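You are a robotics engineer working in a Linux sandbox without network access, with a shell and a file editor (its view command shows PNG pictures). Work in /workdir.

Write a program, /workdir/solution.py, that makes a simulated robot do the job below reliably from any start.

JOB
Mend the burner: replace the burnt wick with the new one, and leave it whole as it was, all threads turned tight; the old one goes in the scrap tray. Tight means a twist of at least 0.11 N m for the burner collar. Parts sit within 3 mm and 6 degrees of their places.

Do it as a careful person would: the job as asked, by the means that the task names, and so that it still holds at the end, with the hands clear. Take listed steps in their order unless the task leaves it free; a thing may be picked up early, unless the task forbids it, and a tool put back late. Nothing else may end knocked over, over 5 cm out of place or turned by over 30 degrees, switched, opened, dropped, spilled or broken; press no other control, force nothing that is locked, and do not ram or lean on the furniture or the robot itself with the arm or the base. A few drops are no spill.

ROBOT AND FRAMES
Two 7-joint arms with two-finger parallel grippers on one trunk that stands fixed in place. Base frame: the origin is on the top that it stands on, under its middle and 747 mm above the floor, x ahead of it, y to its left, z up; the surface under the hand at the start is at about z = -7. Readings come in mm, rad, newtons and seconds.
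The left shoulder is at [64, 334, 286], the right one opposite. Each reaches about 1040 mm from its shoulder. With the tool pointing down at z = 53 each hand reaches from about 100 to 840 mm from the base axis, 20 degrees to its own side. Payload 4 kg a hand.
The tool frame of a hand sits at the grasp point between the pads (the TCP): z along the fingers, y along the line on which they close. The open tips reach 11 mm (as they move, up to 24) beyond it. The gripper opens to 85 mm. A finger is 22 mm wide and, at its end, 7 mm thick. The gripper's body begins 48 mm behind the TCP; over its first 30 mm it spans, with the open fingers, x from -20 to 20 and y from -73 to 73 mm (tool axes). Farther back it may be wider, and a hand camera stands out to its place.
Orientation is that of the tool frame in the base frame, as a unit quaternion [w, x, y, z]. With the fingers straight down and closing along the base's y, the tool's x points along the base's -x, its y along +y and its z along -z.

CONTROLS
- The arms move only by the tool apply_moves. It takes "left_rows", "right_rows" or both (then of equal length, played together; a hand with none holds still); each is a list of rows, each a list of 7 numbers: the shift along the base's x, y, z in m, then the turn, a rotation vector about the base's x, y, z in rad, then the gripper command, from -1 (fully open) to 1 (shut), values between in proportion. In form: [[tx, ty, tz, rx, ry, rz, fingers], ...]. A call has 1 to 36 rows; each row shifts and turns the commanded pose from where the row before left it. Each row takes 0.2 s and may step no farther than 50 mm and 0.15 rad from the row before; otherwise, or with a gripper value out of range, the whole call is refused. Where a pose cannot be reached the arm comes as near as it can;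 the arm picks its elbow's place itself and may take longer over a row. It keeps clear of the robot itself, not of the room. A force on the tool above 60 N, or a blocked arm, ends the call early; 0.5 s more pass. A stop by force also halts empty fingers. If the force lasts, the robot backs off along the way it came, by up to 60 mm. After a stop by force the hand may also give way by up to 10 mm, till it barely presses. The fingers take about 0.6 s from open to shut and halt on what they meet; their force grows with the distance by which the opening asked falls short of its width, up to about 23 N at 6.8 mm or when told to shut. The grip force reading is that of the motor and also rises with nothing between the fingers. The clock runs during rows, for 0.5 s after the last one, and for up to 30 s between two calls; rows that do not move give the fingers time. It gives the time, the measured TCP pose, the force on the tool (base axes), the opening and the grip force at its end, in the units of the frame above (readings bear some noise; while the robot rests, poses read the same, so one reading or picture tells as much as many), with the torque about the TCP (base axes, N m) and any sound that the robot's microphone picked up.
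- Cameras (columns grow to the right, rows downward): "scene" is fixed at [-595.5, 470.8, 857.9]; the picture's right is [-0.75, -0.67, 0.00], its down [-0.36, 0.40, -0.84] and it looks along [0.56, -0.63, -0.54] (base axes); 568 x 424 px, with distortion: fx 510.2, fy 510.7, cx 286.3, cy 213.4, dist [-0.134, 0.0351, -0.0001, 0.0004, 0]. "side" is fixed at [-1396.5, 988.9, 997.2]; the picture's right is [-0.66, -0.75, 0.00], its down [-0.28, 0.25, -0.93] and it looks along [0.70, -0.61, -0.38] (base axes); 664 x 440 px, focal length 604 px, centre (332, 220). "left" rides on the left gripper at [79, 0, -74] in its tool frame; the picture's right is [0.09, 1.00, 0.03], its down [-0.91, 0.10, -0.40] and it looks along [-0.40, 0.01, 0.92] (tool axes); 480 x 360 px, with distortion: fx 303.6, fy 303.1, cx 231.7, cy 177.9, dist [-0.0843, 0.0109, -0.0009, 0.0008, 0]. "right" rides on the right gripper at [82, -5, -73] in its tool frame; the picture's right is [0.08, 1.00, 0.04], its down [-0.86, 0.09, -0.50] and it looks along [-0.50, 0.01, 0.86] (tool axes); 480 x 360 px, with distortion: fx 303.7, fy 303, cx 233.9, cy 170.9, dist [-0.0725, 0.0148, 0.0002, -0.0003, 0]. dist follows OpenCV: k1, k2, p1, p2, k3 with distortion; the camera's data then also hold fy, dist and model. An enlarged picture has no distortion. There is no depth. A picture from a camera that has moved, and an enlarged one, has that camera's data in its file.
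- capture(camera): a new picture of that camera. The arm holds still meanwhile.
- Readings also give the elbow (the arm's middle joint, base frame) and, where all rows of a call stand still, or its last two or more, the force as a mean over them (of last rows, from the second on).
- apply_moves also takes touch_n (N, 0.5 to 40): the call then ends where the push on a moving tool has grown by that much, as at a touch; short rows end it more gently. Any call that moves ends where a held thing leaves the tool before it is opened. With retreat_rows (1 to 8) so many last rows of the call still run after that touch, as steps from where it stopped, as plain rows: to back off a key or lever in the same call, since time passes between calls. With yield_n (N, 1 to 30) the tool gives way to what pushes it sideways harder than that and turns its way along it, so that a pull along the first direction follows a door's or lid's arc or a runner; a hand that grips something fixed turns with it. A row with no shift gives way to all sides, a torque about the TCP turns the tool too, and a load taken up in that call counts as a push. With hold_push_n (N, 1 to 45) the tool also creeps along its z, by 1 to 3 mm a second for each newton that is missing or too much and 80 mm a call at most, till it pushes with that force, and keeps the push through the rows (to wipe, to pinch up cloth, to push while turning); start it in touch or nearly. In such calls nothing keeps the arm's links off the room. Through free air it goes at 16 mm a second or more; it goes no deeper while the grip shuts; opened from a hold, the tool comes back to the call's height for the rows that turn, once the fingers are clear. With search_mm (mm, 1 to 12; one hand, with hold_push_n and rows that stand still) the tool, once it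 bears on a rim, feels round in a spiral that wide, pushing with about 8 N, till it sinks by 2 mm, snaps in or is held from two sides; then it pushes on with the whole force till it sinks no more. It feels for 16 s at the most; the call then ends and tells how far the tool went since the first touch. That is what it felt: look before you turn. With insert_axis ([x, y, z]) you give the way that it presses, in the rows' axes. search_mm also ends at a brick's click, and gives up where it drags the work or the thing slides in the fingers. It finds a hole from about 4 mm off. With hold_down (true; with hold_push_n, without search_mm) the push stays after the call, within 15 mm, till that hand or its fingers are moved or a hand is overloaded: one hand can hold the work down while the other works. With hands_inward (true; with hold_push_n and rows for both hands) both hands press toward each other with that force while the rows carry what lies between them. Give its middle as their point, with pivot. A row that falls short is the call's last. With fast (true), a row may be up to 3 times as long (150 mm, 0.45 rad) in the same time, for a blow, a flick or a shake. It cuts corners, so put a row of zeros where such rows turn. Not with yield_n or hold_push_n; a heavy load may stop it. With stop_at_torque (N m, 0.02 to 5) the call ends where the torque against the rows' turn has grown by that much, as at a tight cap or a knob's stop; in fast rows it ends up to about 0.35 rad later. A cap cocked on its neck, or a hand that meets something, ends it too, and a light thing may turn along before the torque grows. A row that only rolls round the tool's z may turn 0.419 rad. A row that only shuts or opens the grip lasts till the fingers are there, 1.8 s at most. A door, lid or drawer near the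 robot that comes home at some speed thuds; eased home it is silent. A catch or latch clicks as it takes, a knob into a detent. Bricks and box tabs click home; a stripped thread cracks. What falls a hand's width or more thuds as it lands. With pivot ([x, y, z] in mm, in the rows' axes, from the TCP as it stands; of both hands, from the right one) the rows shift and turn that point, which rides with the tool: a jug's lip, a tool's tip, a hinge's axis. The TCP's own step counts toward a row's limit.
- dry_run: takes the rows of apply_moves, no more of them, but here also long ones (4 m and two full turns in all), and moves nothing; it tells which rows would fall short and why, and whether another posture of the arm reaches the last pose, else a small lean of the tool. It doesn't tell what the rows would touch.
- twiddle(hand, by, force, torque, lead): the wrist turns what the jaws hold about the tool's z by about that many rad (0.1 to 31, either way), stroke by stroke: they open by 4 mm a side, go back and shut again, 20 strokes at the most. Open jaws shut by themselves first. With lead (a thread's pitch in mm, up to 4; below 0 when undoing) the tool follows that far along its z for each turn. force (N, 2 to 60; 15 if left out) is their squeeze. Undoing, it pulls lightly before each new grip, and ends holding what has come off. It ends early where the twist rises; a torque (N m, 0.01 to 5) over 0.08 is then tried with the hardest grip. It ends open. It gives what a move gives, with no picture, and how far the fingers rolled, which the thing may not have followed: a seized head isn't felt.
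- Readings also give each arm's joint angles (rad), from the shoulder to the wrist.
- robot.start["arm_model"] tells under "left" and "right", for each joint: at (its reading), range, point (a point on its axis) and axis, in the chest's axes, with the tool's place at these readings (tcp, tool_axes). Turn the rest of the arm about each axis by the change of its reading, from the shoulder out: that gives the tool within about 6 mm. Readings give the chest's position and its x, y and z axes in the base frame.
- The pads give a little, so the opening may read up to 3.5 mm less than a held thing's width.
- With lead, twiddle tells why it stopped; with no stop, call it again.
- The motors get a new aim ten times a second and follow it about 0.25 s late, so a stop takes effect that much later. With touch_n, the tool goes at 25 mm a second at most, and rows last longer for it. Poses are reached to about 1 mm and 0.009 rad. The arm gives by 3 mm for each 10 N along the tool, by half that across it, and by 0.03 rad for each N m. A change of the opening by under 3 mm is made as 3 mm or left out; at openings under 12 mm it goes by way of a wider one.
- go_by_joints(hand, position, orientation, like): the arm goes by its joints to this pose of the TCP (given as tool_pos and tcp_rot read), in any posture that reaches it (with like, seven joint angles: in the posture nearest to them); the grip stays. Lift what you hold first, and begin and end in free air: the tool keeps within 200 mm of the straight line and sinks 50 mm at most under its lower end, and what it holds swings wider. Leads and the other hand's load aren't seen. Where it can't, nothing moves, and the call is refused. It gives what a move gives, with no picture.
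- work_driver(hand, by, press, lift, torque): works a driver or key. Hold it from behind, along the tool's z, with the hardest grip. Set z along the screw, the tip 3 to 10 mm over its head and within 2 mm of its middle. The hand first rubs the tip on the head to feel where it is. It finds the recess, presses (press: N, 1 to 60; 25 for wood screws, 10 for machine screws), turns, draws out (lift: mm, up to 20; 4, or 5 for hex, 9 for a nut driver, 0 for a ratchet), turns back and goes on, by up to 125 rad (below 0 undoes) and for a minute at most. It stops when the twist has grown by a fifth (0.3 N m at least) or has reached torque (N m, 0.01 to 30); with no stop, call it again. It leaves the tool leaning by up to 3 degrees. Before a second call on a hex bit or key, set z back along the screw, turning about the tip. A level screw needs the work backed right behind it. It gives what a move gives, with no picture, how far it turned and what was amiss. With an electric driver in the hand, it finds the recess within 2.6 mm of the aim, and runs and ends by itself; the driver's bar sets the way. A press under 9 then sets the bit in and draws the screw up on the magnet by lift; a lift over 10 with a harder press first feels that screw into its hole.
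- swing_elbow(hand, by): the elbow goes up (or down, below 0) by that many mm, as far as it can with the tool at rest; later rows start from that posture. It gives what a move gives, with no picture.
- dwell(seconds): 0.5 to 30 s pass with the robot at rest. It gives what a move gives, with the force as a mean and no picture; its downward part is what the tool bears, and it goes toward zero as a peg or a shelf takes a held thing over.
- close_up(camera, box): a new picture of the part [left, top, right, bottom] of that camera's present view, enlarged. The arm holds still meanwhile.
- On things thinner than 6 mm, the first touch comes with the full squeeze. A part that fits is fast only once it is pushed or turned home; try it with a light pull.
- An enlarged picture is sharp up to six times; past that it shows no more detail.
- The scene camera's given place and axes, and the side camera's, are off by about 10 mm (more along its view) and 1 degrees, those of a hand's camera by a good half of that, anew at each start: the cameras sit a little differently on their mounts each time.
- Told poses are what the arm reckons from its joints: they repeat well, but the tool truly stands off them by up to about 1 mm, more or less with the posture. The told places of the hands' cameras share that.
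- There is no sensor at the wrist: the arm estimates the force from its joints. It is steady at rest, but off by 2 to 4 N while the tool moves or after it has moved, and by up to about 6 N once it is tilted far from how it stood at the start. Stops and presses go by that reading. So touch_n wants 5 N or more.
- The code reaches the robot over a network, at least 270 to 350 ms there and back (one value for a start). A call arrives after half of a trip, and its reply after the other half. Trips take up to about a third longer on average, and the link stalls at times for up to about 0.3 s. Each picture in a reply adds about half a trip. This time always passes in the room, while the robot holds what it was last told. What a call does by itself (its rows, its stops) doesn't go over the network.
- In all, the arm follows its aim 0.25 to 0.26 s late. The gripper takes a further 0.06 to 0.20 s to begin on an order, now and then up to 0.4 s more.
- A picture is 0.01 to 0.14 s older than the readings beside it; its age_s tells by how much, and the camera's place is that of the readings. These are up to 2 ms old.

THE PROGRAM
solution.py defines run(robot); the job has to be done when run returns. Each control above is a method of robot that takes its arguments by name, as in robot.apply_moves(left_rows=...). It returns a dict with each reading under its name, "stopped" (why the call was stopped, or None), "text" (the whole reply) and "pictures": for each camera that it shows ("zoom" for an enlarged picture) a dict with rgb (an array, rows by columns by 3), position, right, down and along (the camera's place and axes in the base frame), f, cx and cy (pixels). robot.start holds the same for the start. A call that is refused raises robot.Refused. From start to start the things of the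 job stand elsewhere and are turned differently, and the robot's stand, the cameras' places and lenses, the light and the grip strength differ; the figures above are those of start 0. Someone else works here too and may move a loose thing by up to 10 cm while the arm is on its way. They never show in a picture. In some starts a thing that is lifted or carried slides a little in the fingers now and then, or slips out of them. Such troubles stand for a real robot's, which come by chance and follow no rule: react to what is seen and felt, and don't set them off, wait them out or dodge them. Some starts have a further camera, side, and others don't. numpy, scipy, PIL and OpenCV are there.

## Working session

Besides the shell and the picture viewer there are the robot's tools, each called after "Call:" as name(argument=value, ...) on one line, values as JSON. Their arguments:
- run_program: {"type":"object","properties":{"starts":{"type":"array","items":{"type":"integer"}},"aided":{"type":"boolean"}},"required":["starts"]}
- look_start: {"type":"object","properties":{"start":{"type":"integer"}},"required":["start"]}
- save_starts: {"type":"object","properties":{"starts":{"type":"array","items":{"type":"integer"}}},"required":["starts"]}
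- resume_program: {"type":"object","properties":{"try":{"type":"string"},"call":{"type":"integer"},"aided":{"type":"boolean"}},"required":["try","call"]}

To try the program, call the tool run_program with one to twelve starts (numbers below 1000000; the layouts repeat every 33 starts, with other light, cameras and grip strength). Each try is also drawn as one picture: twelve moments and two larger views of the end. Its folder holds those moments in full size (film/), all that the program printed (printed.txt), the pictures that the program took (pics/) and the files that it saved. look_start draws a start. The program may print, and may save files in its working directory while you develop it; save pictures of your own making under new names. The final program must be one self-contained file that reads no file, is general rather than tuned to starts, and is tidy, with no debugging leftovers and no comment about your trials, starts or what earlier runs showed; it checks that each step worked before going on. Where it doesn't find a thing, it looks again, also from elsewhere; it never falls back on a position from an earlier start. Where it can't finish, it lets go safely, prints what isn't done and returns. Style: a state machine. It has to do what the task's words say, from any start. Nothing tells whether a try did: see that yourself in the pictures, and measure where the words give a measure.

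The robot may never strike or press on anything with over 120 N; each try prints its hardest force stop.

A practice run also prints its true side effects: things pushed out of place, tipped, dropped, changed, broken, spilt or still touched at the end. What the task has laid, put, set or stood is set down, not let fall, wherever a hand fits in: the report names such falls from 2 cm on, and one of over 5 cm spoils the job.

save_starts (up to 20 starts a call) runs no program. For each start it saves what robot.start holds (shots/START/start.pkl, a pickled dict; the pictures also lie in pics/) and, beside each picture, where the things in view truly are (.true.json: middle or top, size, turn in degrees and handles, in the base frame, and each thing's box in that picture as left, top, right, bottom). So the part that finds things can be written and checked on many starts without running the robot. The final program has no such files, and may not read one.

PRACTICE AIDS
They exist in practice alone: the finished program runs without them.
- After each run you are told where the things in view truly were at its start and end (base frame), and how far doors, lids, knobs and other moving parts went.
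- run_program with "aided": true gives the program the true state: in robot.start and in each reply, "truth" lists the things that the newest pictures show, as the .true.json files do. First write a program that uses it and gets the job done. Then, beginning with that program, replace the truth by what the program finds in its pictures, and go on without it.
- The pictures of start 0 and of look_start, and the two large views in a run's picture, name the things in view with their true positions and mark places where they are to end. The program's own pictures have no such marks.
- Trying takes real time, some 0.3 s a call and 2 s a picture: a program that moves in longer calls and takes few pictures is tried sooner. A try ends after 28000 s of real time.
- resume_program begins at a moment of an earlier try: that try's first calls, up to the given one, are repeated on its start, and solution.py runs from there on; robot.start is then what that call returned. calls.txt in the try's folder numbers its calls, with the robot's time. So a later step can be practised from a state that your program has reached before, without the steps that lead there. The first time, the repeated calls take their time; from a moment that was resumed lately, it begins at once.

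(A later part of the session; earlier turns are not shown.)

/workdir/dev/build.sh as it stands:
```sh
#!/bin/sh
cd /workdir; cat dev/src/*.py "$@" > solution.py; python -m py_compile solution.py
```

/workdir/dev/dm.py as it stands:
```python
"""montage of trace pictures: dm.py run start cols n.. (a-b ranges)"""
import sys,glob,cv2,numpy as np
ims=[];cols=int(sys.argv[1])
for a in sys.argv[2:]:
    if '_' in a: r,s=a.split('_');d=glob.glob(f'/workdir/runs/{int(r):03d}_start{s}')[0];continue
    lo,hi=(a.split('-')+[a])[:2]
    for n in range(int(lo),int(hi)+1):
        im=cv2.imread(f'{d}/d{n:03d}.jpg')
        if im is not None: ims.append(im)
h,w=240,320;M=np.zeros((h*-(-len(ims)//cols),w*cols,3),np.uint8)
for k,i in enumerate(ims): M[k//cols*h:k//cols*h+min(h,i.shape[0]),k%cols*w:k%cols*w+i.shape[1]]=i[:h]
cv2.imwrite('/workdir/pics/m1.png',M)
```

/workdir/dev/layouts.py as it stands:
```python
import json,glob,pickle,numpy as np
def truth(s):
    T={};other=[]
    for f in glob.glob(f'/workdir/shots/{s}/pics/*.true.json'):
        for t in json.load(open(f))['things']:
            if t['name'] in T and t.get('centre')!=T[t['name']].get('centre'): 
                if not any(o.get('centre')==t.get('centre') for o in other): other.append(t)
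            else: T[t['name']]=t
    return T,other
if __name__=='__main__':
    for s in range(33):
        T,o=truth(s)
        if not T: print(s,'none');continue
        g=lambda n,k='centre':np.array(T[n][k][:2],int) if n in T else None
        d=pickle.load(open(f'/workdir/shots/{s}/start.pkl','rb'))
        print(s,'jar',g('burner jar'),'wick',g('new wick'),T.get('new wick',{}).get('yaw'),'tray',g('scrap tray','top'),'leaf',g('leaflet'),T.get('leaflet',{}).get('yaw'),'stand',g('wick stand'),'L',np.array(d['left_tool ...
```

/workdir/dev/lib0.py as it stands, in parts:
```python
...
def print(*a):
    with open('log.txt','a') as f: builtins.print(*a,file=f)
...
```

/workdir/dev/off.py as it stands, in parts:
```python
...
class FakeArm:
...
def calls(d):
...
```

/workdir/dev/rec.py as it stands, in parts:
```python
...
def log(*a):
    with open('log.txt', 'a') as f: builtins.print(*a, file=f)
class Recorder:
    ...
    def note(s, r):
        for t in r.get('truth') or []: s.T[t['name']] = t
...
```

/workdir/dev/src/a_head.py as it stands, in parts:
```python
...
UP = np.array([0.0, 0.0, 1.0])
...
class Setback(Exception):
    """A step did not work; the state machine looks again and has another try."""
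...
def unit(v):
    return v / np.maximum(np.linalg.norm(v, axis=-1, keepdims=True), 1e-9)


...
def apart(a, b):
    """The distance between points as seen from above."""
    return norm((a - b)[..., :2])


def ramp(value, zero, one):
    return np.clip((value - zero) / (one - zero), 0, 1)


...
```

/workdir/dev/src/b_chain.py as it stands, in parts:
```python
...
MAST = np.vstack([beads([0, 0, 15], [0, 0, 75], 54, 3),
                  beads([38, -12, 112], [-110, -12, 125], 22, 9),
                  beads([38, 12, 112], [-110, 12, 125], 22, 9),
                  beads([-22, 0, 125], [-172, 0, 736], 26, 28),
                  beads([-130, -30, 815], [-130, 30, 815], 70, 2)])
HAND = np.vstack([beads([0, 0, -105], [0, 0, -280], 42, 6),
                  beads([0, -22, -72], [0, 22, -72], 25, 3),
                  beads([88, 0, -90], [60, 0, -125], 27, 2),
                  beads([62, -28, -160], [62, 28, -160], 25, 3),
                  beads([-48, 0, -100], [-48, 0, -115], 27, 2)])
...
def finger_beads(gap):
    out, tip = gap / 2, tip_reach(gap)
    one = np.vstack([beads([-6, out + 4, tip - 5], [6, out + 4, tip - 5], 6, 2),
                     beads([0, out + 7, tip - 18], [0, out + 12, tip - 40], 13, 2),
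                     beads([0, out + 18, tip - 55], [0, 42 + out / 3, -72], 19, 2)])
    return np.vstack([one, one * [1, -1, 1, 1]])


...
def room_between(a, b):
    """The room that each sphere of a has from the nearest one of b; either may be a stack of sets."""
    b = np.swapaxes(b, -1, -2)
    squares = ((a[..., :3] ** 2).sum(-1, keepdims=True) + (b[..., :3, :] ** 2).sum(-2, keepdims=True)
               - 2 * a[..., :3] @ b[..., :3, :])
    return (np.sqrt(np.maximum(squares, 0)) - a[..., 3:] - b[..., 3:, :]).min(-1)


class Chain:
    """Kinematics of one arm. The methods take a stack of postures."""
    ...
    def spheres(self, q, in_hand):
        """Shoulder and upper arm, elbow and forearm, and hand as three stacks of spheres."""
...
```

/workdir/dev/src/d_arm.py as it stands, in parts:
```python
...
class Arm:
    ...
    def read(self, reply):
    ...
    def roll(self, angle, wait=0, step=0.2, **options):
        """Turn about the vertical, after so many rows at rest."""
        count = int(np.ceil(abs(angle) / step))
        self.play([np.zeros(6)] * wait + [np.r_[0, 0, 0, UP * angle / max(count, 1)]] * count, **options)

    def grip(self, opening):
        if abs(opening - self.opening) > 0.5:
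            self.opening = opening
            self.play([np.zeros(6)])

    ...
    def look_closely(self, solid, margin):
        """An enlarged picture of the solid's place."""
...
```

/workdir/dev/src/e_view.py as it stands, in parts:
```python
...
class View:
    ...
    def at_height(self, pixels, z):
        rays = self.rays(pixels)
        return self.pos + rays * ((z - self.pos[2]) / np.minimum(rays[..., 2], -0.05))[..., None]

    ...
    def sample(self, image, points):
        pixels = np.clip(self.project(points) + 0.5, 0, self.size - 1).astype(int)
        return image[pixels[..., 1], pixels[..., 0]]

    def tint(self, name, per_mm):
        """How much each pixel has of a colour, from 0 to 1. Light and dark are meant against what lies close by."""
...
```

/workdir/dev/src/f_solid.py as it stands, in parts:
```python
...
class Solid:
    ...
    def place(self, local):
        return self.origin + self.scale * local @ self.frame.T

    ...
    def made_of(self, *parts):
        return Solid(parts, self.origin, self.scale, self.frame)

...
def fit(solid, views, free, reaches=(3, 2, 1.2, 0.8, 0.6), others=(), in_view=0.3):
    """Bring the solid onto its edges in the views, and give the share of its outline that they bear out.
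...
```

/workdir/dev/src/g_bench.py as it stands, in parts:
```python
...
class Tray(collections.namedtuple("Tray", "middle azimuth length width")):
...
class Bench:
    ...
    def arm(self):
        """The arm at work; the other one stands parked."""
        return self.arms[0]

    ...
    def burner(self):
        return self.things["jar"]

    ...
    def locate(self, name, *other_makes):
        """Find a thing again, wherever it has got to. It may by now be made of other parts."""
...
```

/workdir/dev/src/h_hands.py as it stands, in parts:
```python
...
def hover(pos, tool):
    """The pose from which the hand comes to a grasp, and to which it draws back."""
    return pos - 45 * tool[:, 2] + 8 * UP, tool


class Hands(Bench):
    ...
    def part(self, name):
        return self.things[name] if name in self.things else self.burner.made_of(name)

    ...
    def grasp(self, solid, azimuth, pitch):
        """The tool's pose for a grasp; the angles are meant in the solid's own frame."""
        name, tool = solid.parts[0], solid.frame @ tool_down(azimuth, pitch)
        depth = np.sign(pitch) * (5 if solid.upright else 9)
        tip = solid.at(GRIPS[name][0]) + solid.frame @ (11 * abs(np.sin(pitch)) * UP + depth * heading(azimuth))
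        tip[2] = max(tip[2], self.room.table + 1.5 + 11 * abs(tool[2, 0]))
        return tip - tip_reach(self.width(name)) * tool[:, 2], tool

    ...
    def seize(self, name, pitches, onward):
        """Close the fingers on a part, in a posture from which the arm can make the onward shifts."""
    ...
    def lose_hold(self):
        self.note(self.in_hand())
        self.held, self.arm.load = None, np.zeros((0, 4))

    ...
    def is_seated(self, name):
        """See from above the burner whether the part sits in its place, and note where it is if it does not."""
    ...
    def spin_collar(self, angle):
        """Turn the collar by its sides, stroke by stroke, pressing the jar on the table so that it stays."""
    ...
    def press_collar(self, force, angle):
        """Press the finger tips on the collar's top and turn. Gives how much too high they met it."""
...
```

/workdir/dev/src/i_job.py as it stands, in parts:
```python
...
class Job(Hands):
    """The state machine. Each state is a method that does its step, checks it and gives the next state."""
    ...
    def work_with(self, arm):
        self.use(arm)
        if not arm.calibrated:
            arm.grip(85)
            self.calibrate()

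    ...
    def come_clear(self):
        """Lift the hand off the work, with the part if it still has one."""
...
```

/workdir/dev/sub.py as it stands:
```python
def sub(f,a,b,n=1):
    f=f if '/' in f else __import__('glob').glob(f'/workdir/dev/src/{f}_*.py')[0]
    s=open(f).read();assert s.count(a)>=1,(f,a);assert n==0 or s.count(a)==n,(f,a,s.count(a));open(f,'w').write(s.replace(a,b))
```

```bash
cd /workdir && grep '^#' runs/028_start19/log.txt | cut -c1-150 | tail -22; python - <<'E'
import pickle
C=pickle.load(open('runs/028_start19/record.pkl','rb'))
for i,(n,k,r) in enumerate(C):
    if isinstance(r,dict) and 'out of reach' in r.get('text',''):
        print(i,r['text'][:420].replace('\n',' | '),r['left_tool_pos'],r['left_tcp_rot'],r['left_joint angles'],len(k.get('left_rows',[])));
E
python dev/layouts.py | head -40
```

```text
#223  see jar 1 [ 260. -171.   24.] 0.57 err [-0.5  1.6 -0.8] tilt 0/0 d37
#225  on new wick 0.44 [-0.8 -1.1 -0.1] 8.3 err [164.8  64.5  44.5] tilt 82/8 d38
#233  see new wick 1 [  94. -235.   -1.] 0.54 err [-0.1  1.5  0.1] tilt 82/82 d39
#240  arms [(np.float64(0.0), 'left'), (np.float64(2.4), 'right')]
#240 STATE put_new_wick_in left t 482.5 cpu 71
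#249  see new wick 1 [  94. -236.   -1.] 0.55 err [-0.1  1.2  0.1] tilt 82/82 d40
#256  see new wick 1 [  95. -236.   -1.] 0.65 err [0.9 0.8 0.1] tilt 82/82 d41
#258  SETBACK put_new_wick_in out of reach
#269  see jar 1 [ 262. -173.   24.] 0.56 err [ 1.7  0.1 -0.8] tilt 0/0 d42
#271  on new wick 0.49 [-1.6 -1.2  7.9] 17.5 err [166.1  62.9  52.4] tilt 82/17 d43
#279  see new wick 1 [  95. -237.   -1.] 0.56 err [ 0.6 -0.1  0.1] tilt 82/82 d44
#286  arms [(np.float64(-0.3), 'left'), (np.float64(2.7), 'right')]
#286 STATE put_new_wick_in left t 562.8 cpu 91
#295  see new wick 1 [  94. -237.   -1.] 0.52 err [0.4 0.4 0.1] tilt 82/82 d45
#299  see new wick 1 [  95. -236.   -1.] 0.65 err [0.8 0.9 0.1] tilt 82/82 d46
#301  SETBACK put_new_wick_in out of reach
#312  see jar 1 [ 261. -173.   24.] 0.54 err [ 1.1  0.5 -0.8] tilt 0/0 d47
#314  on new wick 0.53 [-1.6 -0.4  8.3] 17.6 err [165.5  64.1  52.9] tilt 82/18 d48
#321  arms [(np.float64(2.2), 'left'), (np.float64(5.1), 'right')]
#321 STATE put_new_wick_in left t 623.9 cpu 106
#326  see new wick 1 [ 251. -168.   52.] 0.12 err [157.2  69.   52.9] tilt 82/18 d49
#326  SETBACK put_new_wick_in the new wick is not where it was
212 time: 440.0 | left_tool_pos: [76.2, -245.2, 31.0] | left_tcp_rot: [0.047, 0.95, 0.253, -0.174] | left_contact_force: [-0.6, -0.8, 0.4] | left_ft_torque: [0.14, -0.2, 0.1] | left_finger_gap: 32.7 | left_gripper_force: 0.1 | left_joint angles: [1.358, 0.878, 0.0, 1.534, 2.585, -0.695, 1.689] | left_elbow: [134.0, 15.0, 555.2] | left hand out of reach, approached as far as the arm can: row 12 (row 12: the arm would meet the robot's body; [76.2, -245.2, 31.0] [0.047, 0.95, 0.253, -0.174] [1.358, 0.878, 0.0, 1.534, 2.585, -0.695, 1.689] 12
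258 time: 521.8 | left_tool_pos: [76.6, -246.9, 29.8] | left_tcp_rot: [0.047, 0.951, 0.251, -0.174] | left_contact_force: [0.4, -0.6, -1.8] | left_ft_torque: [0.13, 0.22, 0.14] | left_finger_gap: 32.3 | left_gripper_force: 0.1 | left_joint angles: [1.199, 0.906, -0.272, 1.524, -0.225, 0.63, -1.698] | left_elbow: [184.9, 24.0, 546.9] | left hand out of reach, approached as far as the arm can: row 12 (row 12: the arm would meet the robot's  [76.6, -246.9, 29.8] [0.047, 0.951, 0.251, -0.174] [1.199, 0.906, -0.272, 1.524, -0.225, 0.63, -1.698] 12
301 time: 597.9 | left_tool_pos: [77.4, -246.5, 30.2] | left_tcp_rot: [0.046, 0.951, 0.252, -0.175] | left_contact_force: [1.2, 0.2, 1.3] | left_ft_torque: [0.03, 0.18, 0.32] | left_finger_gap: 31.5 | left_gripper_force: 0.0 | left_joint angles: [1.456, 0.881, 0.171, 1.536, -0.733, 0.759, -1.323] | left_elbow: [103.1, 7.0, 552.0] | left hand out of reach, approached as far as the arm can: row 12 (row 12: the arm would meet the robot's bod [77.4, -246.5, 30.2] [0.046, 0.951, 0.252, -0.175] [1.456, 0.881, 0.171, 1.536, -0.733, 0.759, -1.323] 12
0 jar [  45 -189] wick [  -9 -544] 118.0 tray [193 -90] leaf [ 435 -317] -77.0 stand None L [456 -52 365] R [ 423 -462  361]
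1 jar [  34 -145] wick [ 209 -226] -173.0 tray [244 -29] leaf [ 463 -185] -81.0 stand [ 261 -419] L [458 -38 365] R [ 376 -538  327]
2 jar [ 563 -587] wick [ 455 -500] -172.0 tray [ 411 -346] leaf None None stand [ 617 -710] L [455 -57 365] R [ 425 -620  306]
3 jar [ 166 -105] wick [  73 -181] 2.0 tray [182  90] leaf [501 -12] -100.0 stand [ 226 -208] L [458 -25 367] R [ 432 -454  259]
4 jar [ 199 -562] wick [ 311 -647] 168.0 tray [ 315 -404] leaf [534 236] -78.0 stand [ 337 -867] L [459 -19 366] R [ 206 -781  286]
5 jar [ 547 -640] wick [ 458 -585] 93.0 tray [ 444 -367] leaf [ 723 -524] -45.0 stand None L [455 -63 368] R [ 417 -482  332]
6 jar [ 440 -729] wick [ 361 -555] 98.0 tray [ 412 -372] leaf None None stand None L [454 -71 369] R [ 206 -781  296]
7 jar [ 181 -129] wick [176   0] 30.0 tray [203 139] leaf [387  93] -82.0 stand None L [459 -23 367] R [ 466 -491  336]
8 jar [  67 -106] wick [273 -85] 40.0 tray [230 162] leaf [427 -69] -83.0 stand None L [452 -82 340] R [ 453 -622  309]
9 jar [ 259 -298] wick [ 144 -392] 122.0 tray [266 -14] leaf [ 500 -148] -96.0 stand [ 286 -485] L [543  -2 299] R [ 359 -514  346]
10 jar [267 -93] wick [161 -57] 82.0 tray [189 168] leaf [397 143] -74.0 stand [ 207 -268] L [458  40 373] R [ 365 -280  345]
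11 jar [ 214 -378] wick [ 345 -276] -125.0 tray [ 262 -136] leaf [ 513 -178] -79.0 stand [ 251 -572] L [459  -5 366] R [ 393 -610  263]
12 jar [141  41] wick [  38 -216] -173.0 tray [ 170 -104] leaf [371  77] -87.0 stand [ 218 -253] L [427 168 312] R [ 475 -262  288]
13 none
14 jar [ 153 -207] wick [ 365 -298] 4.0 tray [272  77] leaf [497   2] -86.0 stand None L [453 -73 364] R [ 426 -620  320]
15 jar [  91 -219] wick [ 157 -275] 60.0 tray [229 -83] leaf [ 432 -215] -88.0 stand None L [458 -34 362] R [ 476 -600  276]
16 jar [110 -51] wick [ 119 -153] -36.0 tray [213 150] leaf [ 410 -110] -97.0 stand [ 192 -246] L [537  81 341] R [ 464 -359  311]
17 jar [ 99 -36] wick [ 327 -301] 7.0 tray [238 -50] leaf [ 493 -113] -73.0 stand [ 177 -248] L [543  -8 305] R [ 440 -449  271]
18 jar [ 202 -236] wick [  11 -178] -158.0 tray [ 185 -119] leaf [ 456 -114] -98.0 stand [ 185 -455] L [459 -12 367] R [ 438 -611  270]
19 jar [ 259 -170] wick [  94 -237] -60.0 tray [217   0] leaf [520 -71] -78.0 stand None L [454 -76 362] R [ 421 -623  308]
20 jar [ 281 -193] wick [194 -63] -76.0 tray [276  76] leaf [ 488 -113] -74.0 stand None L [459 -28 366] R [ 396 -585  366]
21 jar [177 200] wick [171  69] -170.0 tray [ 107 -126] leaf None None stand None L [403 533 344] R [371  60 325]
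22 jar [ 112 -105] wick [ 209 -264] 83.0 tray [253 -23] leaf [ 477 -155] -85.0 stand [ 109 -487] L [450 -88 259] R [ 437 -506  313]
23 jar [123 -51] wick [287 -69] 59.0 tray [260 103] leaf [533 -44] -67.0 stand [ 311 -299] L [365  90 358] R [ 348 -300  358]
24 jar [202 -43] wick [ 272 -155] 1.0 tray [241 133] leaf [452  15] -84.0 stand [ 206 -215] L [448 102 260] R [ 489 -306  303]
25 jar [257 -24] wick [ 262 -184] -34.0 tray [227 110] leaf [493  24] -98.0 stand [ 269 -345] L [432 158 270] R [ 459 -289  261]
26 jar [316 -89] wick [ 251 -200] -96.0 tray [ 122 -109] leaf [458   6] -84.0 stand [ 218 -293] L [459  23 362] R [ 438 -485  304]
27 jar [236  -7] wick [152  19] -173.0 tray [197 182] leaf [451 160] -81.0 stand [ 187 -269] L [417 192 365] R [449 -94 268]
28 jar [ 266 -135] wick [ 98 -90] 93.0 tray [251  37] leaf [ 456 -237] -97.0 stand [ 243 -383] L [459 -18 371] R [ 445 -547  276]
29 jar [ 119 -190] wick [ 243 -168] -100.0 tray [227   0] leaf [ 509 -159] -87.0 stand None L [458 -37 368] R [ 518 -537  282]
30 jar [247   8] wick [152 -77] 34.0 tray [182 177] leaf [481 -49] -89.0 stand [ 269 -196] L [403 220 353] R [ 356 -121  361]
31 jar [ 197 -335] wick [ 220 -436] 42.0 tray [ 287 -143] leaf [ 571 -285] -70.0 stand [ 339 -595] L [458 -39 370] R [ 466 -575  301]
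32 jar [ 272 -563] wick [ 192 -676] -43.0 tray [ 304 -413] leaf [ 543 -399] -75.0 stand [ 358 -634] L [543 -14 277] R [ 430 -635  279]
```

```bash
cd /workdir && cat > dev/o_cl.py <<'E'
exec(open('/workdir/dev/off.py').read())
C=pickle.load(open('runs/028_start19/record.pkl','rb'))
ch={h:Chain(C[0][2],h) for h in('left','right')}
r=C[212][2];print(r['text'][330:900])
shape=np.vstack([HAND,finger_beads(r['left_finger_gap'])])
for i in(212,258):
    r=C[i][2];up,fo,ha=ch['left'].spheres(np.array([r['left_joint angles']]),shape)
    for nm,o in(('col',ch['right'].column),('mast',MAST)):
        d=room_between(ha[0],o);k=np.argsort(d)[:5];print(nm,[(np.round(shape[j]).tolist(),round(d[j])) for j in k[:5 if nm=='col' else 1]],room_between(fo[0],o).min())
a=FakeArm(r,'left');print(a.tool, np.array(C[258][1]['left_rows']).sum(0)*1000,C[257][2]['left_tool_pos'])
E
python dev/o_cl.py
```

```text
ch, approached as far as the arm can: row 12 (row 12: the arm would meet the robot's body; short by 4.0 mm and 0.0 rad)
right_tool_pos: [134.1, -211.4, 1229.1]
right_tcp_rot: [-0.452, 0.29, 0.157, 0.829]
right_contact_force: [3.3, -3.4, -1.6]
right_ft_torque: [-0.19, -0.66, 0.57]
right_finger_gap: 85.1
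right_gripper_force: 0.0
right_joint angles: [0.977, -0.33, 0.002, 0.6, -0.033, 0.403, 0.012]
right_elbow: [-11.9, -446.0, 683.9]
left joints allow a turn about the tool's z of: [0.0, -0.175]
chest position: [-0.1, 0.1, 285.8]
chest axes: [[1.0, 0.0, 0.0], [0.0, 1.0
col [([-48.0, 0.0, -100.0, 27.0], 3), ([0.0, 34.0, -33.0, 19.0], 6), ([0.0, 23.0, 4.0, 13.0], 6), ([-48.0, 0.0, -115.0, 27.0], 7), ([-6.0, 20.0, 17.0, 6.0], 9)] 60.161247157200364
mast [([0.0, -47.0, -72.0, 19.0], 134)] 153.15074382558794
col [([-48.0, 0.0, -100.0, 27.0], 2), ([0.0, 34.0, -33.0, 19.0], 6), ([0.0, 23.0, 4.0, 13.0], 6), ([-48.0, 0.0, -115.0, 27.0], 6), ([-6.0, 20.0, 17.0, 6.0], 8)] 62.05749431728702
mast [([0.0, -47.0, -72.0, 19.0], 135)] 203.08462382062362
[[ 0.81  0.49 -0.31]
 [ 0.46 -0.87 -0.18]
 [-0.35  0.   -0.94]] [ -13.89   -7.92  -42.06    0.      0.      0.   2913.27] [89.8, -239.2, 67.7]
```

```bash
cd /workdir && ls runs/028_start28 | grep -v '^d0\|^s[0-9]'; ls runs | cut -c1-3 | uniq -c | tr '\n' ' '; cat runs/028_start28/printed.txt; ls dev
```

```text
calls.txt
film
film.png
fits.pkl
log.txt
pics
printed.txt
record.pkl
solution.py
      1 002       1 004       1 006       1 007       1 008       1 009       1 010       1 011       1 012       1 013       1 014       3 015       1 016       2 017      12 018       1 019       1 020       1 021       1 022       2 023       2 024       1 025       1 026       4 027       4 028 Not done: scrap old wick, and all that follows (the tray is not under the old wick).
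build.sh
dm.py
e1.py
e2.py
e3.py
kin_test.py
last.sh
layouts.py
lib0.py
lib1.py
o1.py
o2.py
o3.py
o4.py
o5.py
o6.py
o_cl.py
o_red.py
off.py
overlay_robot.py
pole.py
rec.py
src
sub.py
t1.py
t2.py
t3.py
trace.py
```

```bash
cd /workdir && cat > /tmp/e.py <<'E'
import sys;sys.path.insert(0,'/workdir/dev')
from sub import sub
# redness relative to the table
sub('e','''                image = ramp(r - g - 0.8 * np.maximum(g - b, 0), 0.25, 0.45)''','''                image = ramp(r - g - 0.8 * np.maximum(g - b, 0), -0.2, 0.8)''')
sub('g','"middle azimuth length width")):\n','"middle azimuth length width level")):\n    """The scrap tray. In a picture, what is redder than its level is tray, and not table."""\n\n')
sub('g','''    mask = cv2.morphologyEx(np.uint8(view.tint("red", 1) > 0.5), cv2.MORPH_OPEN, np.ones((2, 2)))
    for contour in cv2.findContours(mask, cv2.RETR_EXTERNAL, cv2.CHAIN_APPROX_SIMPLE)[0]:
        rim = np.float32(view.at_height(contour[:, 0], height)[:, :2])
        middle, sides, angle = cv2.minAreaRect(rim)
        short, long = sorted(sides)
        area = cv2.contourArea(cv2.convexHull(rim))
        if 85 < short < 145 and 110 < long < 200 and area > 0.85 * short * long:
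            yield Tray(np.r_[middle, height], np.radians(angle + 90 * (sides[0] < sides[1])), long, short)
''','''    red = view.tint("red", 1)
    for level in (0.55, 0.45, 0.65):
        mask = cv2.morphologyEx(np.uint8(red > level), cv2.MORPH_OPEN, np.ones((2, 2)))
        for contour in cv2.findContours(mask, cv2.RETR_EXTERNAL, cv2.CHAIN_APPROX_SIMPLE)[0]:
            rim = view.at_height(contour[:, 0], height)
            middle, sides, angle = cv2.minAreaRect(np.float32(rim[:, :2]))
            (short, long), middle = sorted(sides), np.r_[middle, height]
            area = cv2.contourArea(cv2.convexHull(np.float32(rim[:, :2])))
            if 85 < short < 145 and 110 < long < 200 and area > 0.85 * short * long:
                table = np.median(view.sample(red, rim + 15 * unit(rim - middle)))
                yield Tray(middle, np.radians(angle + 90 * (sides[0] < sides[1])), long, short, table + 0.22)
''')
sub('i','''        red = view.sample(view.tint("red", 1), points).sum() / max(len(points), 20)''','''        red = (view.sample(view.tint("red", 1), points) > self.tray.level).sum() / max(len(points), 20)''')
# collar grip
sub('h','"collar": (63.5, 33.0)','"collar": (66.0, 33.0)')
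sub('h','''0.0, 0.0)[0] + 2 * UP''','''0.0, 0.0)[0]''')
sub('h','''(pos + rise * UP, tool), (pos, tool), hover(pos, tool)] for''','''(pos + rise * UP, tool), (pos + 4 * UP, tool), hover(pos, tool)] for''')
# robot's own clearance
sub('b','* UP, 50, 9)','* UP, 56, 9)')
sub('d','''        raise Setback(why)

    def move''','''        raise (OutOfReach if why == "out of reach" else Setback)(why)

    def move''')
sub('i','''            if name not in self.things:
                raise
''','''            if name not in self.things:
                raise
            self.come_clear()
''')
sub('h','''view, jar = self.arm.look_closely(self.burner, 8), self.burner.made_of("jar")
        standing, lifted = (fit(jar.moved''','''view = self.arm.look_closely(self.burner, 8)
        standing, lifted = (fit(self.burner.moved''')
sub('i','''        if name and not self.held:
            self.look_at_burner()
            if not self.is_seated(name) and not self.hangs_on_burner:
                self.locate(name)
''','''        if name and not self.held:
            self.find_again(name)
''')
sub('i','''    def look_at_burner(self):''','''    def find_again(self, name):
        if apart(self.part(name).middle, self.burner.origin) < 45:
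            self.look_at_burner()
            if self.look_for_on_burner(name):
                return
        self.locate(name)

    def look_at_burner(self):''')
sub('h','''    def is_seated(self, name):
        """See from above the burner whether the part sits in its place, and note where it is if it does not."""
''','''    def look_for_on_burner(self, name):
        """See from above the burner whether the part is on it. It belongs to it only if it sits in its place."""
''')
sub('h','''            return True
        self.note(rest)
        self.hangs_on_burner = solid is not None
        self.note(solid or self.things.get(name, rest.made_of(name)))
        return False
''','''        else:
            self.note(rest)
            self.note(solid or self.things.get(name, rest.made_of(name)))
        return solid
''')
sub('i','''            if not self.is_seated(name):
''','''            self.look_for_on_burner(name)
            if name not in self.burner.parts:
''')
sub('i','self.is_seated(','self.look_for_on_burner(',0)
E
python /tmp/e.py && dev/build.sh dev/rec.py dev/trace.py
```

```text
(no output)
```

Call:
run_program(starts=[28,20,2], aided=true)

```text
start 28: the program ran to its end; ended at 1453 s after 776 calls; force stops 0; side effects: none; picture: runs/029_start28/film.png
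truly, at the start (base frame, mm): burner jar middle [266.0, -135.0, 33.0], turned -127.0 degrees; new wick middle [98.0, -90.0, 8.0], turned 93.0 degrees; wind guard middle [266.0, -135.0, 71.0], turned -127.0 degrees; snuffer cap middle [266.0, -135.0, 92.0], turned -127.0 degrees; scrap tray top [251.0, 37.0, 4.0], turned -83.0 degrees; leaflet middle [456.0, -237.0, 129.0], turned -97.0 degrees; wick stand middle [243.0, -383.0, 19.0], turned -35.0 degrees; scrap tray middle [251.0, 37.0, 12.0], turned -83.0 degrees; mould carton middle [652.0, 234.0, 60.0], turned -10.0 degrees
truly, at the end (base frame, mm): burner jar middle [268.0, -139.0, 33.0], turned 171.0 degrees; new wick middle [268.0, -140.0, 52.0], turned -12.0 degrees; wind guard middle [217.0, -231.0, 20.0], turned -142.0 degrees; snuffer cap middle [169.0, -167.0, 21.0], turned -142.0 degrees; burner collar middle [268.0, -139.0, 64.0], turned 126.0 degrees; burnt wick middle [249.0, 37.0, 12.0], turned -29.0 degrees; scrap tray top [251.0, 37.0, 4.0], turned -83.0 degrees
Not done: tighten collar, and all that follows (the jar is nowhere to be seen).

start 20: the program ran to its end; ended at 1290 s after 776 calls; force stops 0; side effects: none; picture: runs/029_start20/film.png
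truly, at the start (base frame, mm): burner jar middle [281.0, -193.0, 29.0], turned -67.0 degrees; new wick middle [194.0, -63.0, 2.0], turned -76.0 degrees; wind guard middle [281.0, -193.0, 69.0], turned -67.0 degrees; snuffer cap middle [281.0, -193.0, 92.0], turned -67.0 degrees; burner collar middle [281.0, -193.0, 62.0], turned -67.0 degrees; scrap tray top [276.0, 76.0, -2.0], turned -104.0 degrees; leaflet middle [488.0, -113.0, 121.0], turned -74.0 degrees; scrap tray middle [276.0, 76.0, 7.0], turned -104.0 degrees
truly, at the end (base frame, mm): burner jar middle [283.0, -192.0, 29.0], turned -49.0 degrees; new wick middle [284.0, -192.0, 49.0], turned -14.0 degrees; wind guard middle [313.0, -97.0, 15.0], turned -52.0 degrees; snuffer cap middle [185.0, -165.0, 16.0], turned -83.0 degrees; burner collar middle [245.0, -280.0, 1.0], turned 16.0 degrees; burnt wick middle [279.0, 76.0, 7.0], turned -18.0 degrees; scrap tray top [276.0, 76.0, -2.0], turned -104.0 degrees
Not done: put new wick in, and all that follows (the jar is nowhere to be seen).

start 2: the program ran to its end; ended at 1446 s after 874 calls; force stops 0; side effects: none; picture: runs/029_start2/film.png
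truly, at the start (base frame, mm): burner jar middle [563.0, -587.0, 27.0], turned -58.0 degrees; new wick middle [455.0, -500.0, 2.0], turned -172.0 degrees; wind guard middle [563.0, -587.0, 66.0], turned -58.0 degrees; snuffer cap middle [563.0, -587.0, 87.0], turned -58.0 degrees; burner collar middle [563.0, -587.0, 59.0], turned -58.0 degrees; burnt wick middle [563.0, -587.0, 47.0], turned -58.0 degrees; scrap tray top [411.0, -346.0, -2.0], turned -46.0 degrees; thumb nut middle [357.0, -23.0, 19.0], turned -34.0 degrees; rubber pad middle [416.0, -105.0, 10.0], turned -28.0 degrees; wick stand middle [617.0, -710.0, 14.0], turned -106.0 degrees; wooden block middle [416.0, -105.0, 0.0], turned -28.0 degrees; mould carton middle [518.0, 96.0, 28.0], turned -56.0 degrees; thumb nut middle [315.0, 5.0, 19.0], turned -34.0 degrees; guide pin middle [280.0, 29.0, 19.0], turned -34.0 degrees; pin block middle [302.0, 14.0, 2.0], turned -34.0 degrees; scrap tray middle [411.0, -346.0, 7.0], turned -46.0 degrees
truly, at the end (base frame, mm): burner jar middle [570.0, -584.0, 27.0], turned 97.0 degrees; new wick middle [570.0, -584.0, 47.0], turned -151.0 degrees; wind guard middle [491.0, -655.0, 15.0], turned -72.0 degrees; snuffer cap middle [534.0, -491.0, 16.0], turned -41.0 degrees; burner collar middle [570.0, -584.0, 59.0], turned -94.0 degrees; burnt wick middle [413.0, -346.0, 7.0], turned 33.0 degrees; scrap tray top [411.0, -346.0, -2.0], turned -46.0 degrees
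Not done: tighten collar, and all that follows (the jar is nowhere to be seen).
```

```bash
cd /workdir && cat > dev/from.sh <<'E'
#!/bin/sh
# from.sh RUN START PATTERN N : N traced lines from the first match on
grep '^#' /workdir/runs/$(printf %03d $1)_start$2/log.txt | grep -m1 -A${4:-20} "$3" | sed 's/  */ /g; s/\[ /[/g; s/\. / /g; s/\.]/]/g; s/ tilt 0\/0//' | cut -c1-150
E
chmod +x dev/from.sh; dev/from.sh 29 28 'STATE put_new' 52; echo; dev/from.sh 29 20 'STATE put_new' 18; echo;  dev/from.sh 29 2 'STATE put_collar' 36
```

```text
#194 STATE put_new_wick_in left t 445.1 cpu 92
#201 see new wick 1 [97 -90 9] 0.60 err [-0.6 0.4 0.5] tilt 82/82 d36
#204 felt [-0.8 0.1 -1.8] [1.3 -1.7 1.1]
#206 grip new wick -0.5
#208 held new wick 0.65 [-0.4 -0.2 0.9] 0.5 err [-0.7 0.5 -0.5] tilt 82/83 d37
#213 held new wick 0.63 [-0.2 0.1 0.2] -0.7 err [0.2 -0 -0.2] tilt 1/1 d38
#215 see jar 1 [264 -136 33] 0.64 err [-0.5 0.7 -0.4] d39
#218 fit new wick [0 0 0] [0.2 -0.1 -0.1] [-0.3 2.9 0.5]
#222 see jar 2 [263 -136 46] 0.42 err [-0.4 0.7 -0.4] d40
#223 on new wick 0.77 [0.7 -0.4 -0.1] 0.6 err [0.2 0.4 -0.9] tilt 0/1 d41
#223 STATE put_collar_on left t 517.4 cpu 96
#228 see collar 1 [94 -172 7] 0.84 err [0.2 0.2 -0.4] d42
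#232 grip collar 0.4
#234 held collar 0.88 [-0.1 -0 0.8] 0.2 err [0.2 0.2 0.2] d43
#236 held collar 0.90 [0.4 -0 -0.6] -0.1 err [0.3 0.1 -0.5] d44
#238 see jar 2 [262 -137 46] 0.62 err [-0.6 0.3 -0.4] d45
#241 fit collar [0 0 0] [-0.2 0.5 4.2] [0.8 -0.2 1.1]
#245 see jar 3 [263 -136 46] 0.51 err [-0.4 -0.1 -0.4] d46
#246 on collar 0.83 [0.4 0.4 4 ] 0.2 err [-0 0.3 -0.8] d47
#246 STATE run_collar_down left t 566.5 cpu 99
#251 see jar 3 [263 -136 46] 0.49 err [-0.2 0 -0.4] d48
#256 stroke [263 -135.7 82.5] F [0.7 -0.3 1.1] Tz -0.11 gap 31.2 | jar [263.0, -136.0, 33.0] -121.0 col [60.0, 73.0] 0 rel 122.0
#259 see jar 3 [263 -136 46] 0.37 err [-0 0.4 -0.4] d49
#264 stroke [262.4 -135.6 82.2] F [-0.4 -0.1 0.7] Tz -0.06 gap 31.2 | jar [262.0, -136.0, 33.0] -123.0 col [58.0, 72.0] 0 rel -143.0
#267 see jar 3 [263 -135 46] 0.38 err [-0.1 0.6 -0.4] d50
#272 stroke [263.2 -135.8 82.2] F [-0.6 -0.4 2.5] Tz -0.11 gap 31.2 | jar [263.0, -136.0, 33.0] -148.0 col [57.0, 70.0] 0 rel -24.0
#276 on collar 0.81 [0.2 -0.5 -0 ] 0.3 err [0.1 0 -0.8] d51
#276 STATE tighten_collar left t 658.9 cpu 113
#280 see jar 3 [263 -136 46] 0.53 err [-0.1 0.1 -0.4] d52
#283 top 0.9 [1.6 1.2 2.5]
#284 stroke [263.8 -140.5 94.2] F [-0.4 0.6 25.6] Tz -0.19 gap 12.8 | jar [266.0, -141.0, 33.0] -165.0 col [57.0, 70.0] 0 rel -44.0
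#285 SETBACK tighten_collar stopped in row 4 (left hand): the held thing left the tool; the commanded pose is now the 
#297 see jar 3 [264 -138 46] 0.54 err [-1.2 0.1 -0.4] d53
#299 on collar 0.87 [0.6 0.2 -0.3] 0.4 err [-0.6 0.3 -1.1] d54
#306 arms [(np.float64(-0.5), 'left'), (np.float64(1.9), 'right')]
#306 STATE tighten_collar left t 709.3 cpu 141
#309 see jar 3 [264 -138 46] 0.58 err [-0.7 -0.1 -0.4] d55
#312 top 0.9 [0.3 1.4 2.2]
#313 stroke [265.6 -142.7 94.1] F [1.1 1.2 23.8] Tz -0.14 gap 12.8 | jar [270.0, -145.0, 33.0] 172.0 col [57.0, 70.0] 0 rel -45.0
#319 on collar 0.82 [3.7 -1.4 0 ] 0.5 err [-0.1 -0.5 -0.7] d56
#322 see jar 2 [264 -138 46] 0.00 err [-3.7 0.9 -0.4] d57
#322 SETBACK tighten_collar the jar is not where it was
#362 see jar 2 [-1 -23 46] 0.13 err [-269.4 115.8 -0.4] d58
#371 see jar 2 [402 -203 46] 0.13 err [133.9 -64.2 -0.4] d59
#386 see jar 2 [-2 -30 46] 0.13 err [-270.4 108.7 -0.4] d60
#387 see jar 2 [222 -31 46] 0.11 err [-46.3 108.5 -0.4] d61
#396 see jar 2 [271 -154 46] 0.17 err [2.9 -15.2 -0.4] d62
#404 see jar 2 [373 -346 46] 0.18 err [105.3 -206.7 -0.4] d63
#405 see jar 2 [506 -307 46] 0.11 err [238.2 -168 -0.4] d64
#406 see jar 2 [553 -43 46] 0.11 err [285.2 96.2 -0.4] d65
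#407 see jar 3 [387 -328 46] 0.16 err [119.2 -189.3 -0.4] d66
#423 see jar 2 [-97 16 46] 0.16 err [-364.9 155.1 -0.4] d67
#424 see jar 3 [226 -365 46] 0.14 err [-41.5 -225.8 -0.4] d68

#195 STATE put_new_wick_in left t 421.4 cpu 63
#206 see new wick 1 [194 -63 4] 0.66 err [0.2 0.5 1.5] tilt 82/82 d34
#209 see new wick 1 [194 -63 4] 0.68 err [0.4 0.3 1.5] tilt 82/82 d35
#212 felt [0.5 -0.1 -5.2] [2.3 0.6 0.8]
#214 grip new wick -0.5
#216 held new wick 0.74 [-0.6 -0.4 1.2] 1.6 err [0.3 -0.2 0.5] tilt 82/84 d36
#216 SETBACK put_new_wick_in the left arm has no room or reach for this step
#225 see jar 1 [283 -193 29] 0.57 err [0.7 0.9 0.3] d37
#234 held new wick 0.74 [0.2 0.2 0.1] 0.2 err [0.1 0 0.3] tilt 80/82 d38
#237 down ('new wick',) [-0 -0.4 -2 ] [-0.6 -0.3 1.7]
#241 see new wick 1 [212 -78 4] 0.64 err [0.6 0.4 1.5] tilt 82/82 d39
#241 arms [(np.float64(-0.3), 'left'), (np.float64(2.2), 'right')]
#241 STATE put_new_wick_in left t 500.2 cpu 80
#243 see new wick 1 [211 -78 4] 0.58 err [-0.2 0.5 1.5] tilt 82/82 d40
#246 felt [-0.1 0.3 -2.5] [1.6 0.6 1.1]
#248 grip new wick -0.5
#250 held new wick 0.64 [-1.2 -1.1 1.8] 0.2 err [-0 0.1 -0.6] tilt 82/83 d41
#255 held new wick 0.68 [0.2 0.1 0.3] -0.1 err [-0.4 -1.1 -0.1] d42
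#257 see jar 1 [282 -193 29] 0.70 err [0.4 0.7 0.3] d43

#284 STATE put_collar_on right t 554.0 cpu 73
#290 see collar 1 [610 -499 1] 0.89 err [0.4 -0.1 0.1] d48
#294 grip collar -0.5
#296 held collar 0.86 [-0.2 -0.2 0.9] 0.3 err [-0.3 0.2 -0 ] d49
#299 held collar 0.87 [-0.3 0 -0.8] -0.1 err [-0.7 0.5 -0.6] d50
#301 see jar 2 [560 -586 41] 0.59 err [0.8 0.1 0.4] d51
#304 fit collar [0 0 0] [-0.2 0.4 3.5] [0.2 1.9 -1.1]
#308 see jar 3 [561 -586 41] 0.56 err [-0 -0.1 0.4] d52
#309 on collar 0.85 [-0.5 0.4 3 ] 0.3 err [-0.5 0.2 -0.4] d53
#309 STATE run_collar_down right t 605.5 cpu 75
#313 see jar 3 [561 -586 41] 0.55 err [0.1 -0.2 0.4] d54
#318 stroke [561.7 -586.3 76.9] F [2.2 0.5 1.2] Tz 0.2 gap 31.5 | jar [562.0, -586.0, 27.0] -52.0 col [54.0, 67.0] 0 rel 177.0
#321 see jar 3 [562 -586 41] 0.40 err [0.1 -0.4 0.4] d55
#326 stroke [561.9 -586.9 74.7] F [1.1 -0.6 1 ] Tz 0.08 gap 30.8 | jar [563.0, -587.0, 27.0] -143.0 col [53.0, 66.0] 0 rel 9.0
#329 see jar 3 [563 -587 41] 0.41 err [-0.4 -0.3 0.4] d56
#334 stroke [562.9 -587 76.1] F [3.2 -0.8 1.7] Tz -0.01 gap 30.8 | jar [563.0, -587.0, 27.0] 128.0 col [52.0, 66.0] 0 rel -169.0
#338 on collar 0.83 [0.3 0.5 -0.7] 0.3 err [-0.1 0.2 -1.2] d57
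#338 STATE tighten_collar right t 681.1 cpu 78
#341 see jar 3 [562 -586 41] 0.61 err [-0.5 0.7 0.4] d58
#344 top 1.1 [0.4 1.3 -0.2]
#345 stroke [566.8 -589.4 89.5] F [0.6 1.7 24.9] Tz 0.17 gap 16.0 | jar [568.0, -589.0, 27.0] 113.0 col [52.0, 65.0] 0 rel 170.0
#346 SETBACK tighten_collar stopped in row 4 (right hand): the held thing left the tool; the commanded pose is now the
#358 see jar 3 [565 -587 41] 0.62 err [0.2 -0 0.4] d59
#360 on collar 0.84 [0.1 -0 -0.9] 0.4 err [0.3 -0 -1.3] d60
#367 arms [(np.float64(-0.5), 'right')]
#367 STATE tighten_collar right t 728.0 cpu 85
#370 see jar 3 [565 -588 41] 0.64 err [0.3 -0.6 0.4] d61
#373 top 1.1 [0 0.6 1.4]
#374 stroke [568.8 -590.6 89.1] F [-2.5 2.8 26.5] Tz 0.2 gap 16.7 | jar [573.0, -586.0, 27.0] 97.0 col [52.0, 65.0] 0 rel 169.0
#380 on collar 0.79 [4.8 3.9 -0.4] 0.6 err [0.2 0.3 -0.8] tilt 0/1 d62
#383 see jar 2 [565 -588 41] 0.00 err [-4.7 -3.6 0.4] d63
#383 SETBACK tighten_collar the jar is not where it was
#395 see jar 2 [679 -445 41] 0.14 err [108.5 139 0.4] d64
#410 see jar 2 [688 -440 41] 0.15 err [117.6 144.2 0.4] d65
#411 see jar 2 [817 -534 41] 0.18 err [247 49.9 0.4] d66
#412 see jar 3 [814 -541 41] 0.19 err [244.5 43.5 0.4] d67
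#420 see jar 2 [724 -419 41] 0.12 err [153.8 165 0.4] d68
```

```bash
cd /workdir && dev/from.sh 29 20 '#257' 9; python dev/dm.py 4 29_20 43-44 29_28 39-41 48-49 55-57 29_2 61 63
```

```text
#257 see jar 1 [282 -193 29] 0.70 err [0.4 0.7 0.3] d43
#260 fit new wick [0 0 0] [-0.3 0.1 6.3] [-3.8 2.3 3.5]
#262 held new wick 0.58 [-0.1 0.5 -0.6] 0.5 err [-0.2 -0.9 0.2] d44
#264 fit new wick [1.2 0 0 ] [1.3 0.1 0.7] [-1.8 3 3.2]
#268 see jar 2 [284 -190 43] 0.51 err [1.4 2.2 0.3] d45
#269 on new wick 0.69 [-0.2 -2.8 -0.1] 1.3 err [0.3 -0.6 0.1] tilt 0/1 d46
#269 SETBACK put_new_wick_in the new wick does not sit in its place
#288 see jar 1 [411 -113 29] 0.16 err [128 79.2 0.3] d47
#289 see jar 1 [206 -324 29] 0.11 err [-76.5 -132.3 0.3] d48
#290 see jar 2 [40 -34 43] 0.10 err [-243.2 158.5 0.3] d49
```

View /workdir/pics/m1.png

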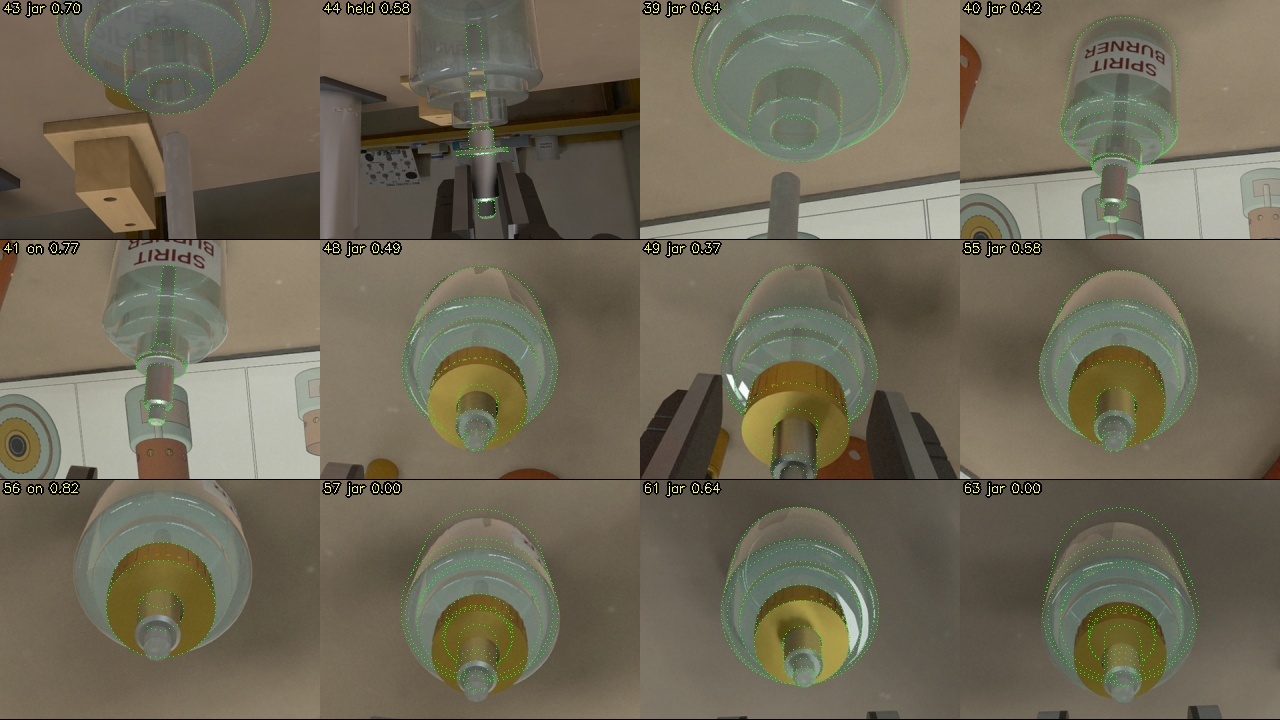

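```bash
cd /workdir && cat > dev/o_press.py <<'E'
import pickle,sys,glob,numpy as np
np.set_printoptions(precision=1,suppress=True)
def show(d,a,b,only=False):
    C=pickle.load(open(d+'/record.pkl','rb'))
    for i in range(a,min(b,len(C))):
        n,k,r=C[i]
        if not isinstance(r,dict) or n!='apply_moves' or only and k.get('hold_push_n',0)<20: continue
        h='left' if 'left_rows' in k else 'right';R=np.array(k[h+'_rows']);T={t['name']:t for t in r.get('truth') or []}
        j,c=T.get('burner jar'),T.get('burner collar')
        print(i,len(R),R[:,:3].sum(0)*1e3,'%.1f'%R[:,5].sum(),*[f'{a[:6]}={b}' for a,b in k.items() if 'rows' not in a],r[h+'_tool_pos'],r[h+'_contact_force'],r[h+'_finger_gap'],*((j['centre'][:2],j['tilt'],j['yaw'],(c['yaw']-j['yaw']+180)%360-180) if j and c else ()))
if __name__=='__main__': show(glob.glob(f'runs/{int(sys.argv[1]):03d}_start{sys.argv[2]}')[0],int(sys.argv[3]),int(sys.argv[4]))
E
python dev/o_press.py 29 28 310 318; python dev/o_press.py 29 2 371 379; ls runs/01[3-7]*/ | grep -c record; tail -12 runs/017_start*/log.txt runs/017_start*/printed.txt 2>/dev/null| cut -c1-200
```

```text
310 6 [  0.5  -0.2 -45. ] 0.0 [263.8, -138.2, 101.4] [-0.1, 1.3, -0.5] 28.1 [265.0, -138.0] 0 -166.0 -44.0
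311 1 [0. 0. 0.] 0.0 [264.1, -138.0, 101.7] [0.0, 1.4, -0.5] 15.9 [265.0, -138.0] 0 -166.0 -44.0
312 27 [  0.   0. -16.] 0.0 touch_=5 [264.3, -137.7, 94.4] [0.3, 1.4, 2.2] 15.9 [265.0, -138.0] 0 -166.0 -44.0
313 18 [0. 0. 0.] -1.0 hold_p=25 [265.6, -142.7, 94.1] [1.1, 1.2, 23.8] 12.8 [270.0, -145.0] 0 172.0 -45.0
314 4 [0. 0. 0.] 0.0 hold_p=1 [264.1, -138.5, 94.3] [0.2, -0.6, 1.6] 12.0 [268.0, -141.0] 0 171.0 -45.0
315 2 [0. 0. 6.] 0.0 [264.1, -137.1, 99.4] [-1.0, 1.8, -1.4] 15.2 [268.0, -139.0] 0 171.0 -45.0
316 1 [0. 0. 0.] 0.0 [264.5, -137.3, 99.3] [-2.0, 0.7, -0.5] 51.1 [268.0, -139.0] 0 171.0 -45.0
317 1 [0. 0. 4.] 0.0 [264.7, -137.7, 103.8] [0.3, 0.5, -0.8] 51.1 [268.0, -139.0] 0 171.0 -45.0
371 6 [  0.1  -0.6 -45. ] 0.0 [565.0, -586.6, 96.1] [1.6, 0.3, -0.5] 27.6 [565.0, -587.0] 0 113.0 170.0
372 1 [0. 0. 0.] 0.0 [565.1, -587.0, 96.8] [1.4, 0.6, -0.7] 15.6 [565.0, -587.0] 0 113.0 170.0
373 27 [  0.   0. -16.] 0.0 touch_=5 [565.1, -587.0, 90.0] [0.0, 0.6, 1.4] 16.0 [565.0, -587.0] 0 113.0 170.0
374 18 [0. 0. 0.] -1.0 hold_p=25 [568.8, -590.6, 89.1] [-2.5, 2.8, 26.5] 16.7 [573.0, -586.0] 0 97.0 169.0
375 4 [0. 0. 0.] 0.0 hold_p=1 [565.9, -588.2, 89.7] [2.0, 0.1, 2.2] 15.2 [570.0, -584.0] 0 97.0 169.0
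376 2 [0. 0. 6.] 0.0 [565.4, -587.0, 93.3] [1.5, 0.1, -1.4] 15.6 [570.0, -584.0] 0 97.0 169.0
377 1 [0. 0. 0.] 0.0 [565.4, -587.0, 93.2] [1.5, 0.1, -1.4] 51.7 [570.0, -584.0] 0 97.0 169.0
378 1 [0. 0. 4.] 0.0 [565.6, -587.3, 97.3] [1.2, -0.1, -2.0] 51.7 [570.0, -584.0] 0 97.0 169.0
2
```

```bash
cd /workdir
cat > dev/t4.py <<'E'


def rel():
    j,c=REC.T['burner jar'],REC.T['burner collar'];return int((c['yaw']-j['yaw']+180)%360-180),int(j['yaw'])
def _exp(self):
    self.work_with(self.fitter);L,R=self.arms
    def ease():
        try: L.roll(0, wait=4, hold_push_n=1)
        except Setback: pass
        L.aim=np.r_[L.aim[:2],L.pos[2]]
    self.ease=ease
    self.spin_collar(1.2);log('X loose',rel())
    self.spin_collar(-2.0);log('X side6',rel())
    for F in(15,25,35):
        self.press_collar(F,-1.2);log('X tip',F,rel())
    self.work_with(R)
    self.seize('jar',(1.2,1.35,1.05,0.9),[]);self.lose_hold()
    self.room.solids['holder']=self.room.solids[R.name]-[0,0,0,8]
    self.arms.reverse()
    def Tz():
        r=[REC.dwell(seconds=0.5) for k in range(3)]
        T,F=(np.mean([x[R.name+k] for x in r],axis=0) for k in('_ft_torque','_contact_force'))
        return (T+np.cross((R.pos-self.burner.origin)/1e3,F))[2]
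    t0=Tz()
    def ease2():
        log('X held tip',rel(),'%.3f'%(Tz()-t0),L.force[2]);ease()
    self.ease=ease2;roll=L.roll
    L.roll=lambda *a,**k:roll(*a,**k,**({'hold_down':True} if k.get('hold_push_n',0)>10 else {}))
    self.follow=lambda *a:None
    for F in(15,25,35): self.press_collar(F,-0.8)
    pos=self.grasp(self.part('collar'),0.,0.)[0]
    L.move(np.r_[pos[:2],L.aim[2]]);L.move(pos,step=4);L.grip(0);L.roll(1.2);out=[]
    for k in range(26):
        L.roll(-0.08);out.append('%d:%.2f'%(rel()[0],Tz()-t0)+('CRACK' if 'crack' in L.reply['text'] else ''))
    log('X curve',*out)
Job.unscrew_collar=_exp
Job.TRIES=1
E
dev/build.sh dev/rec.py dev/trace.py dev/t4.py
```

```text
(no output)
```

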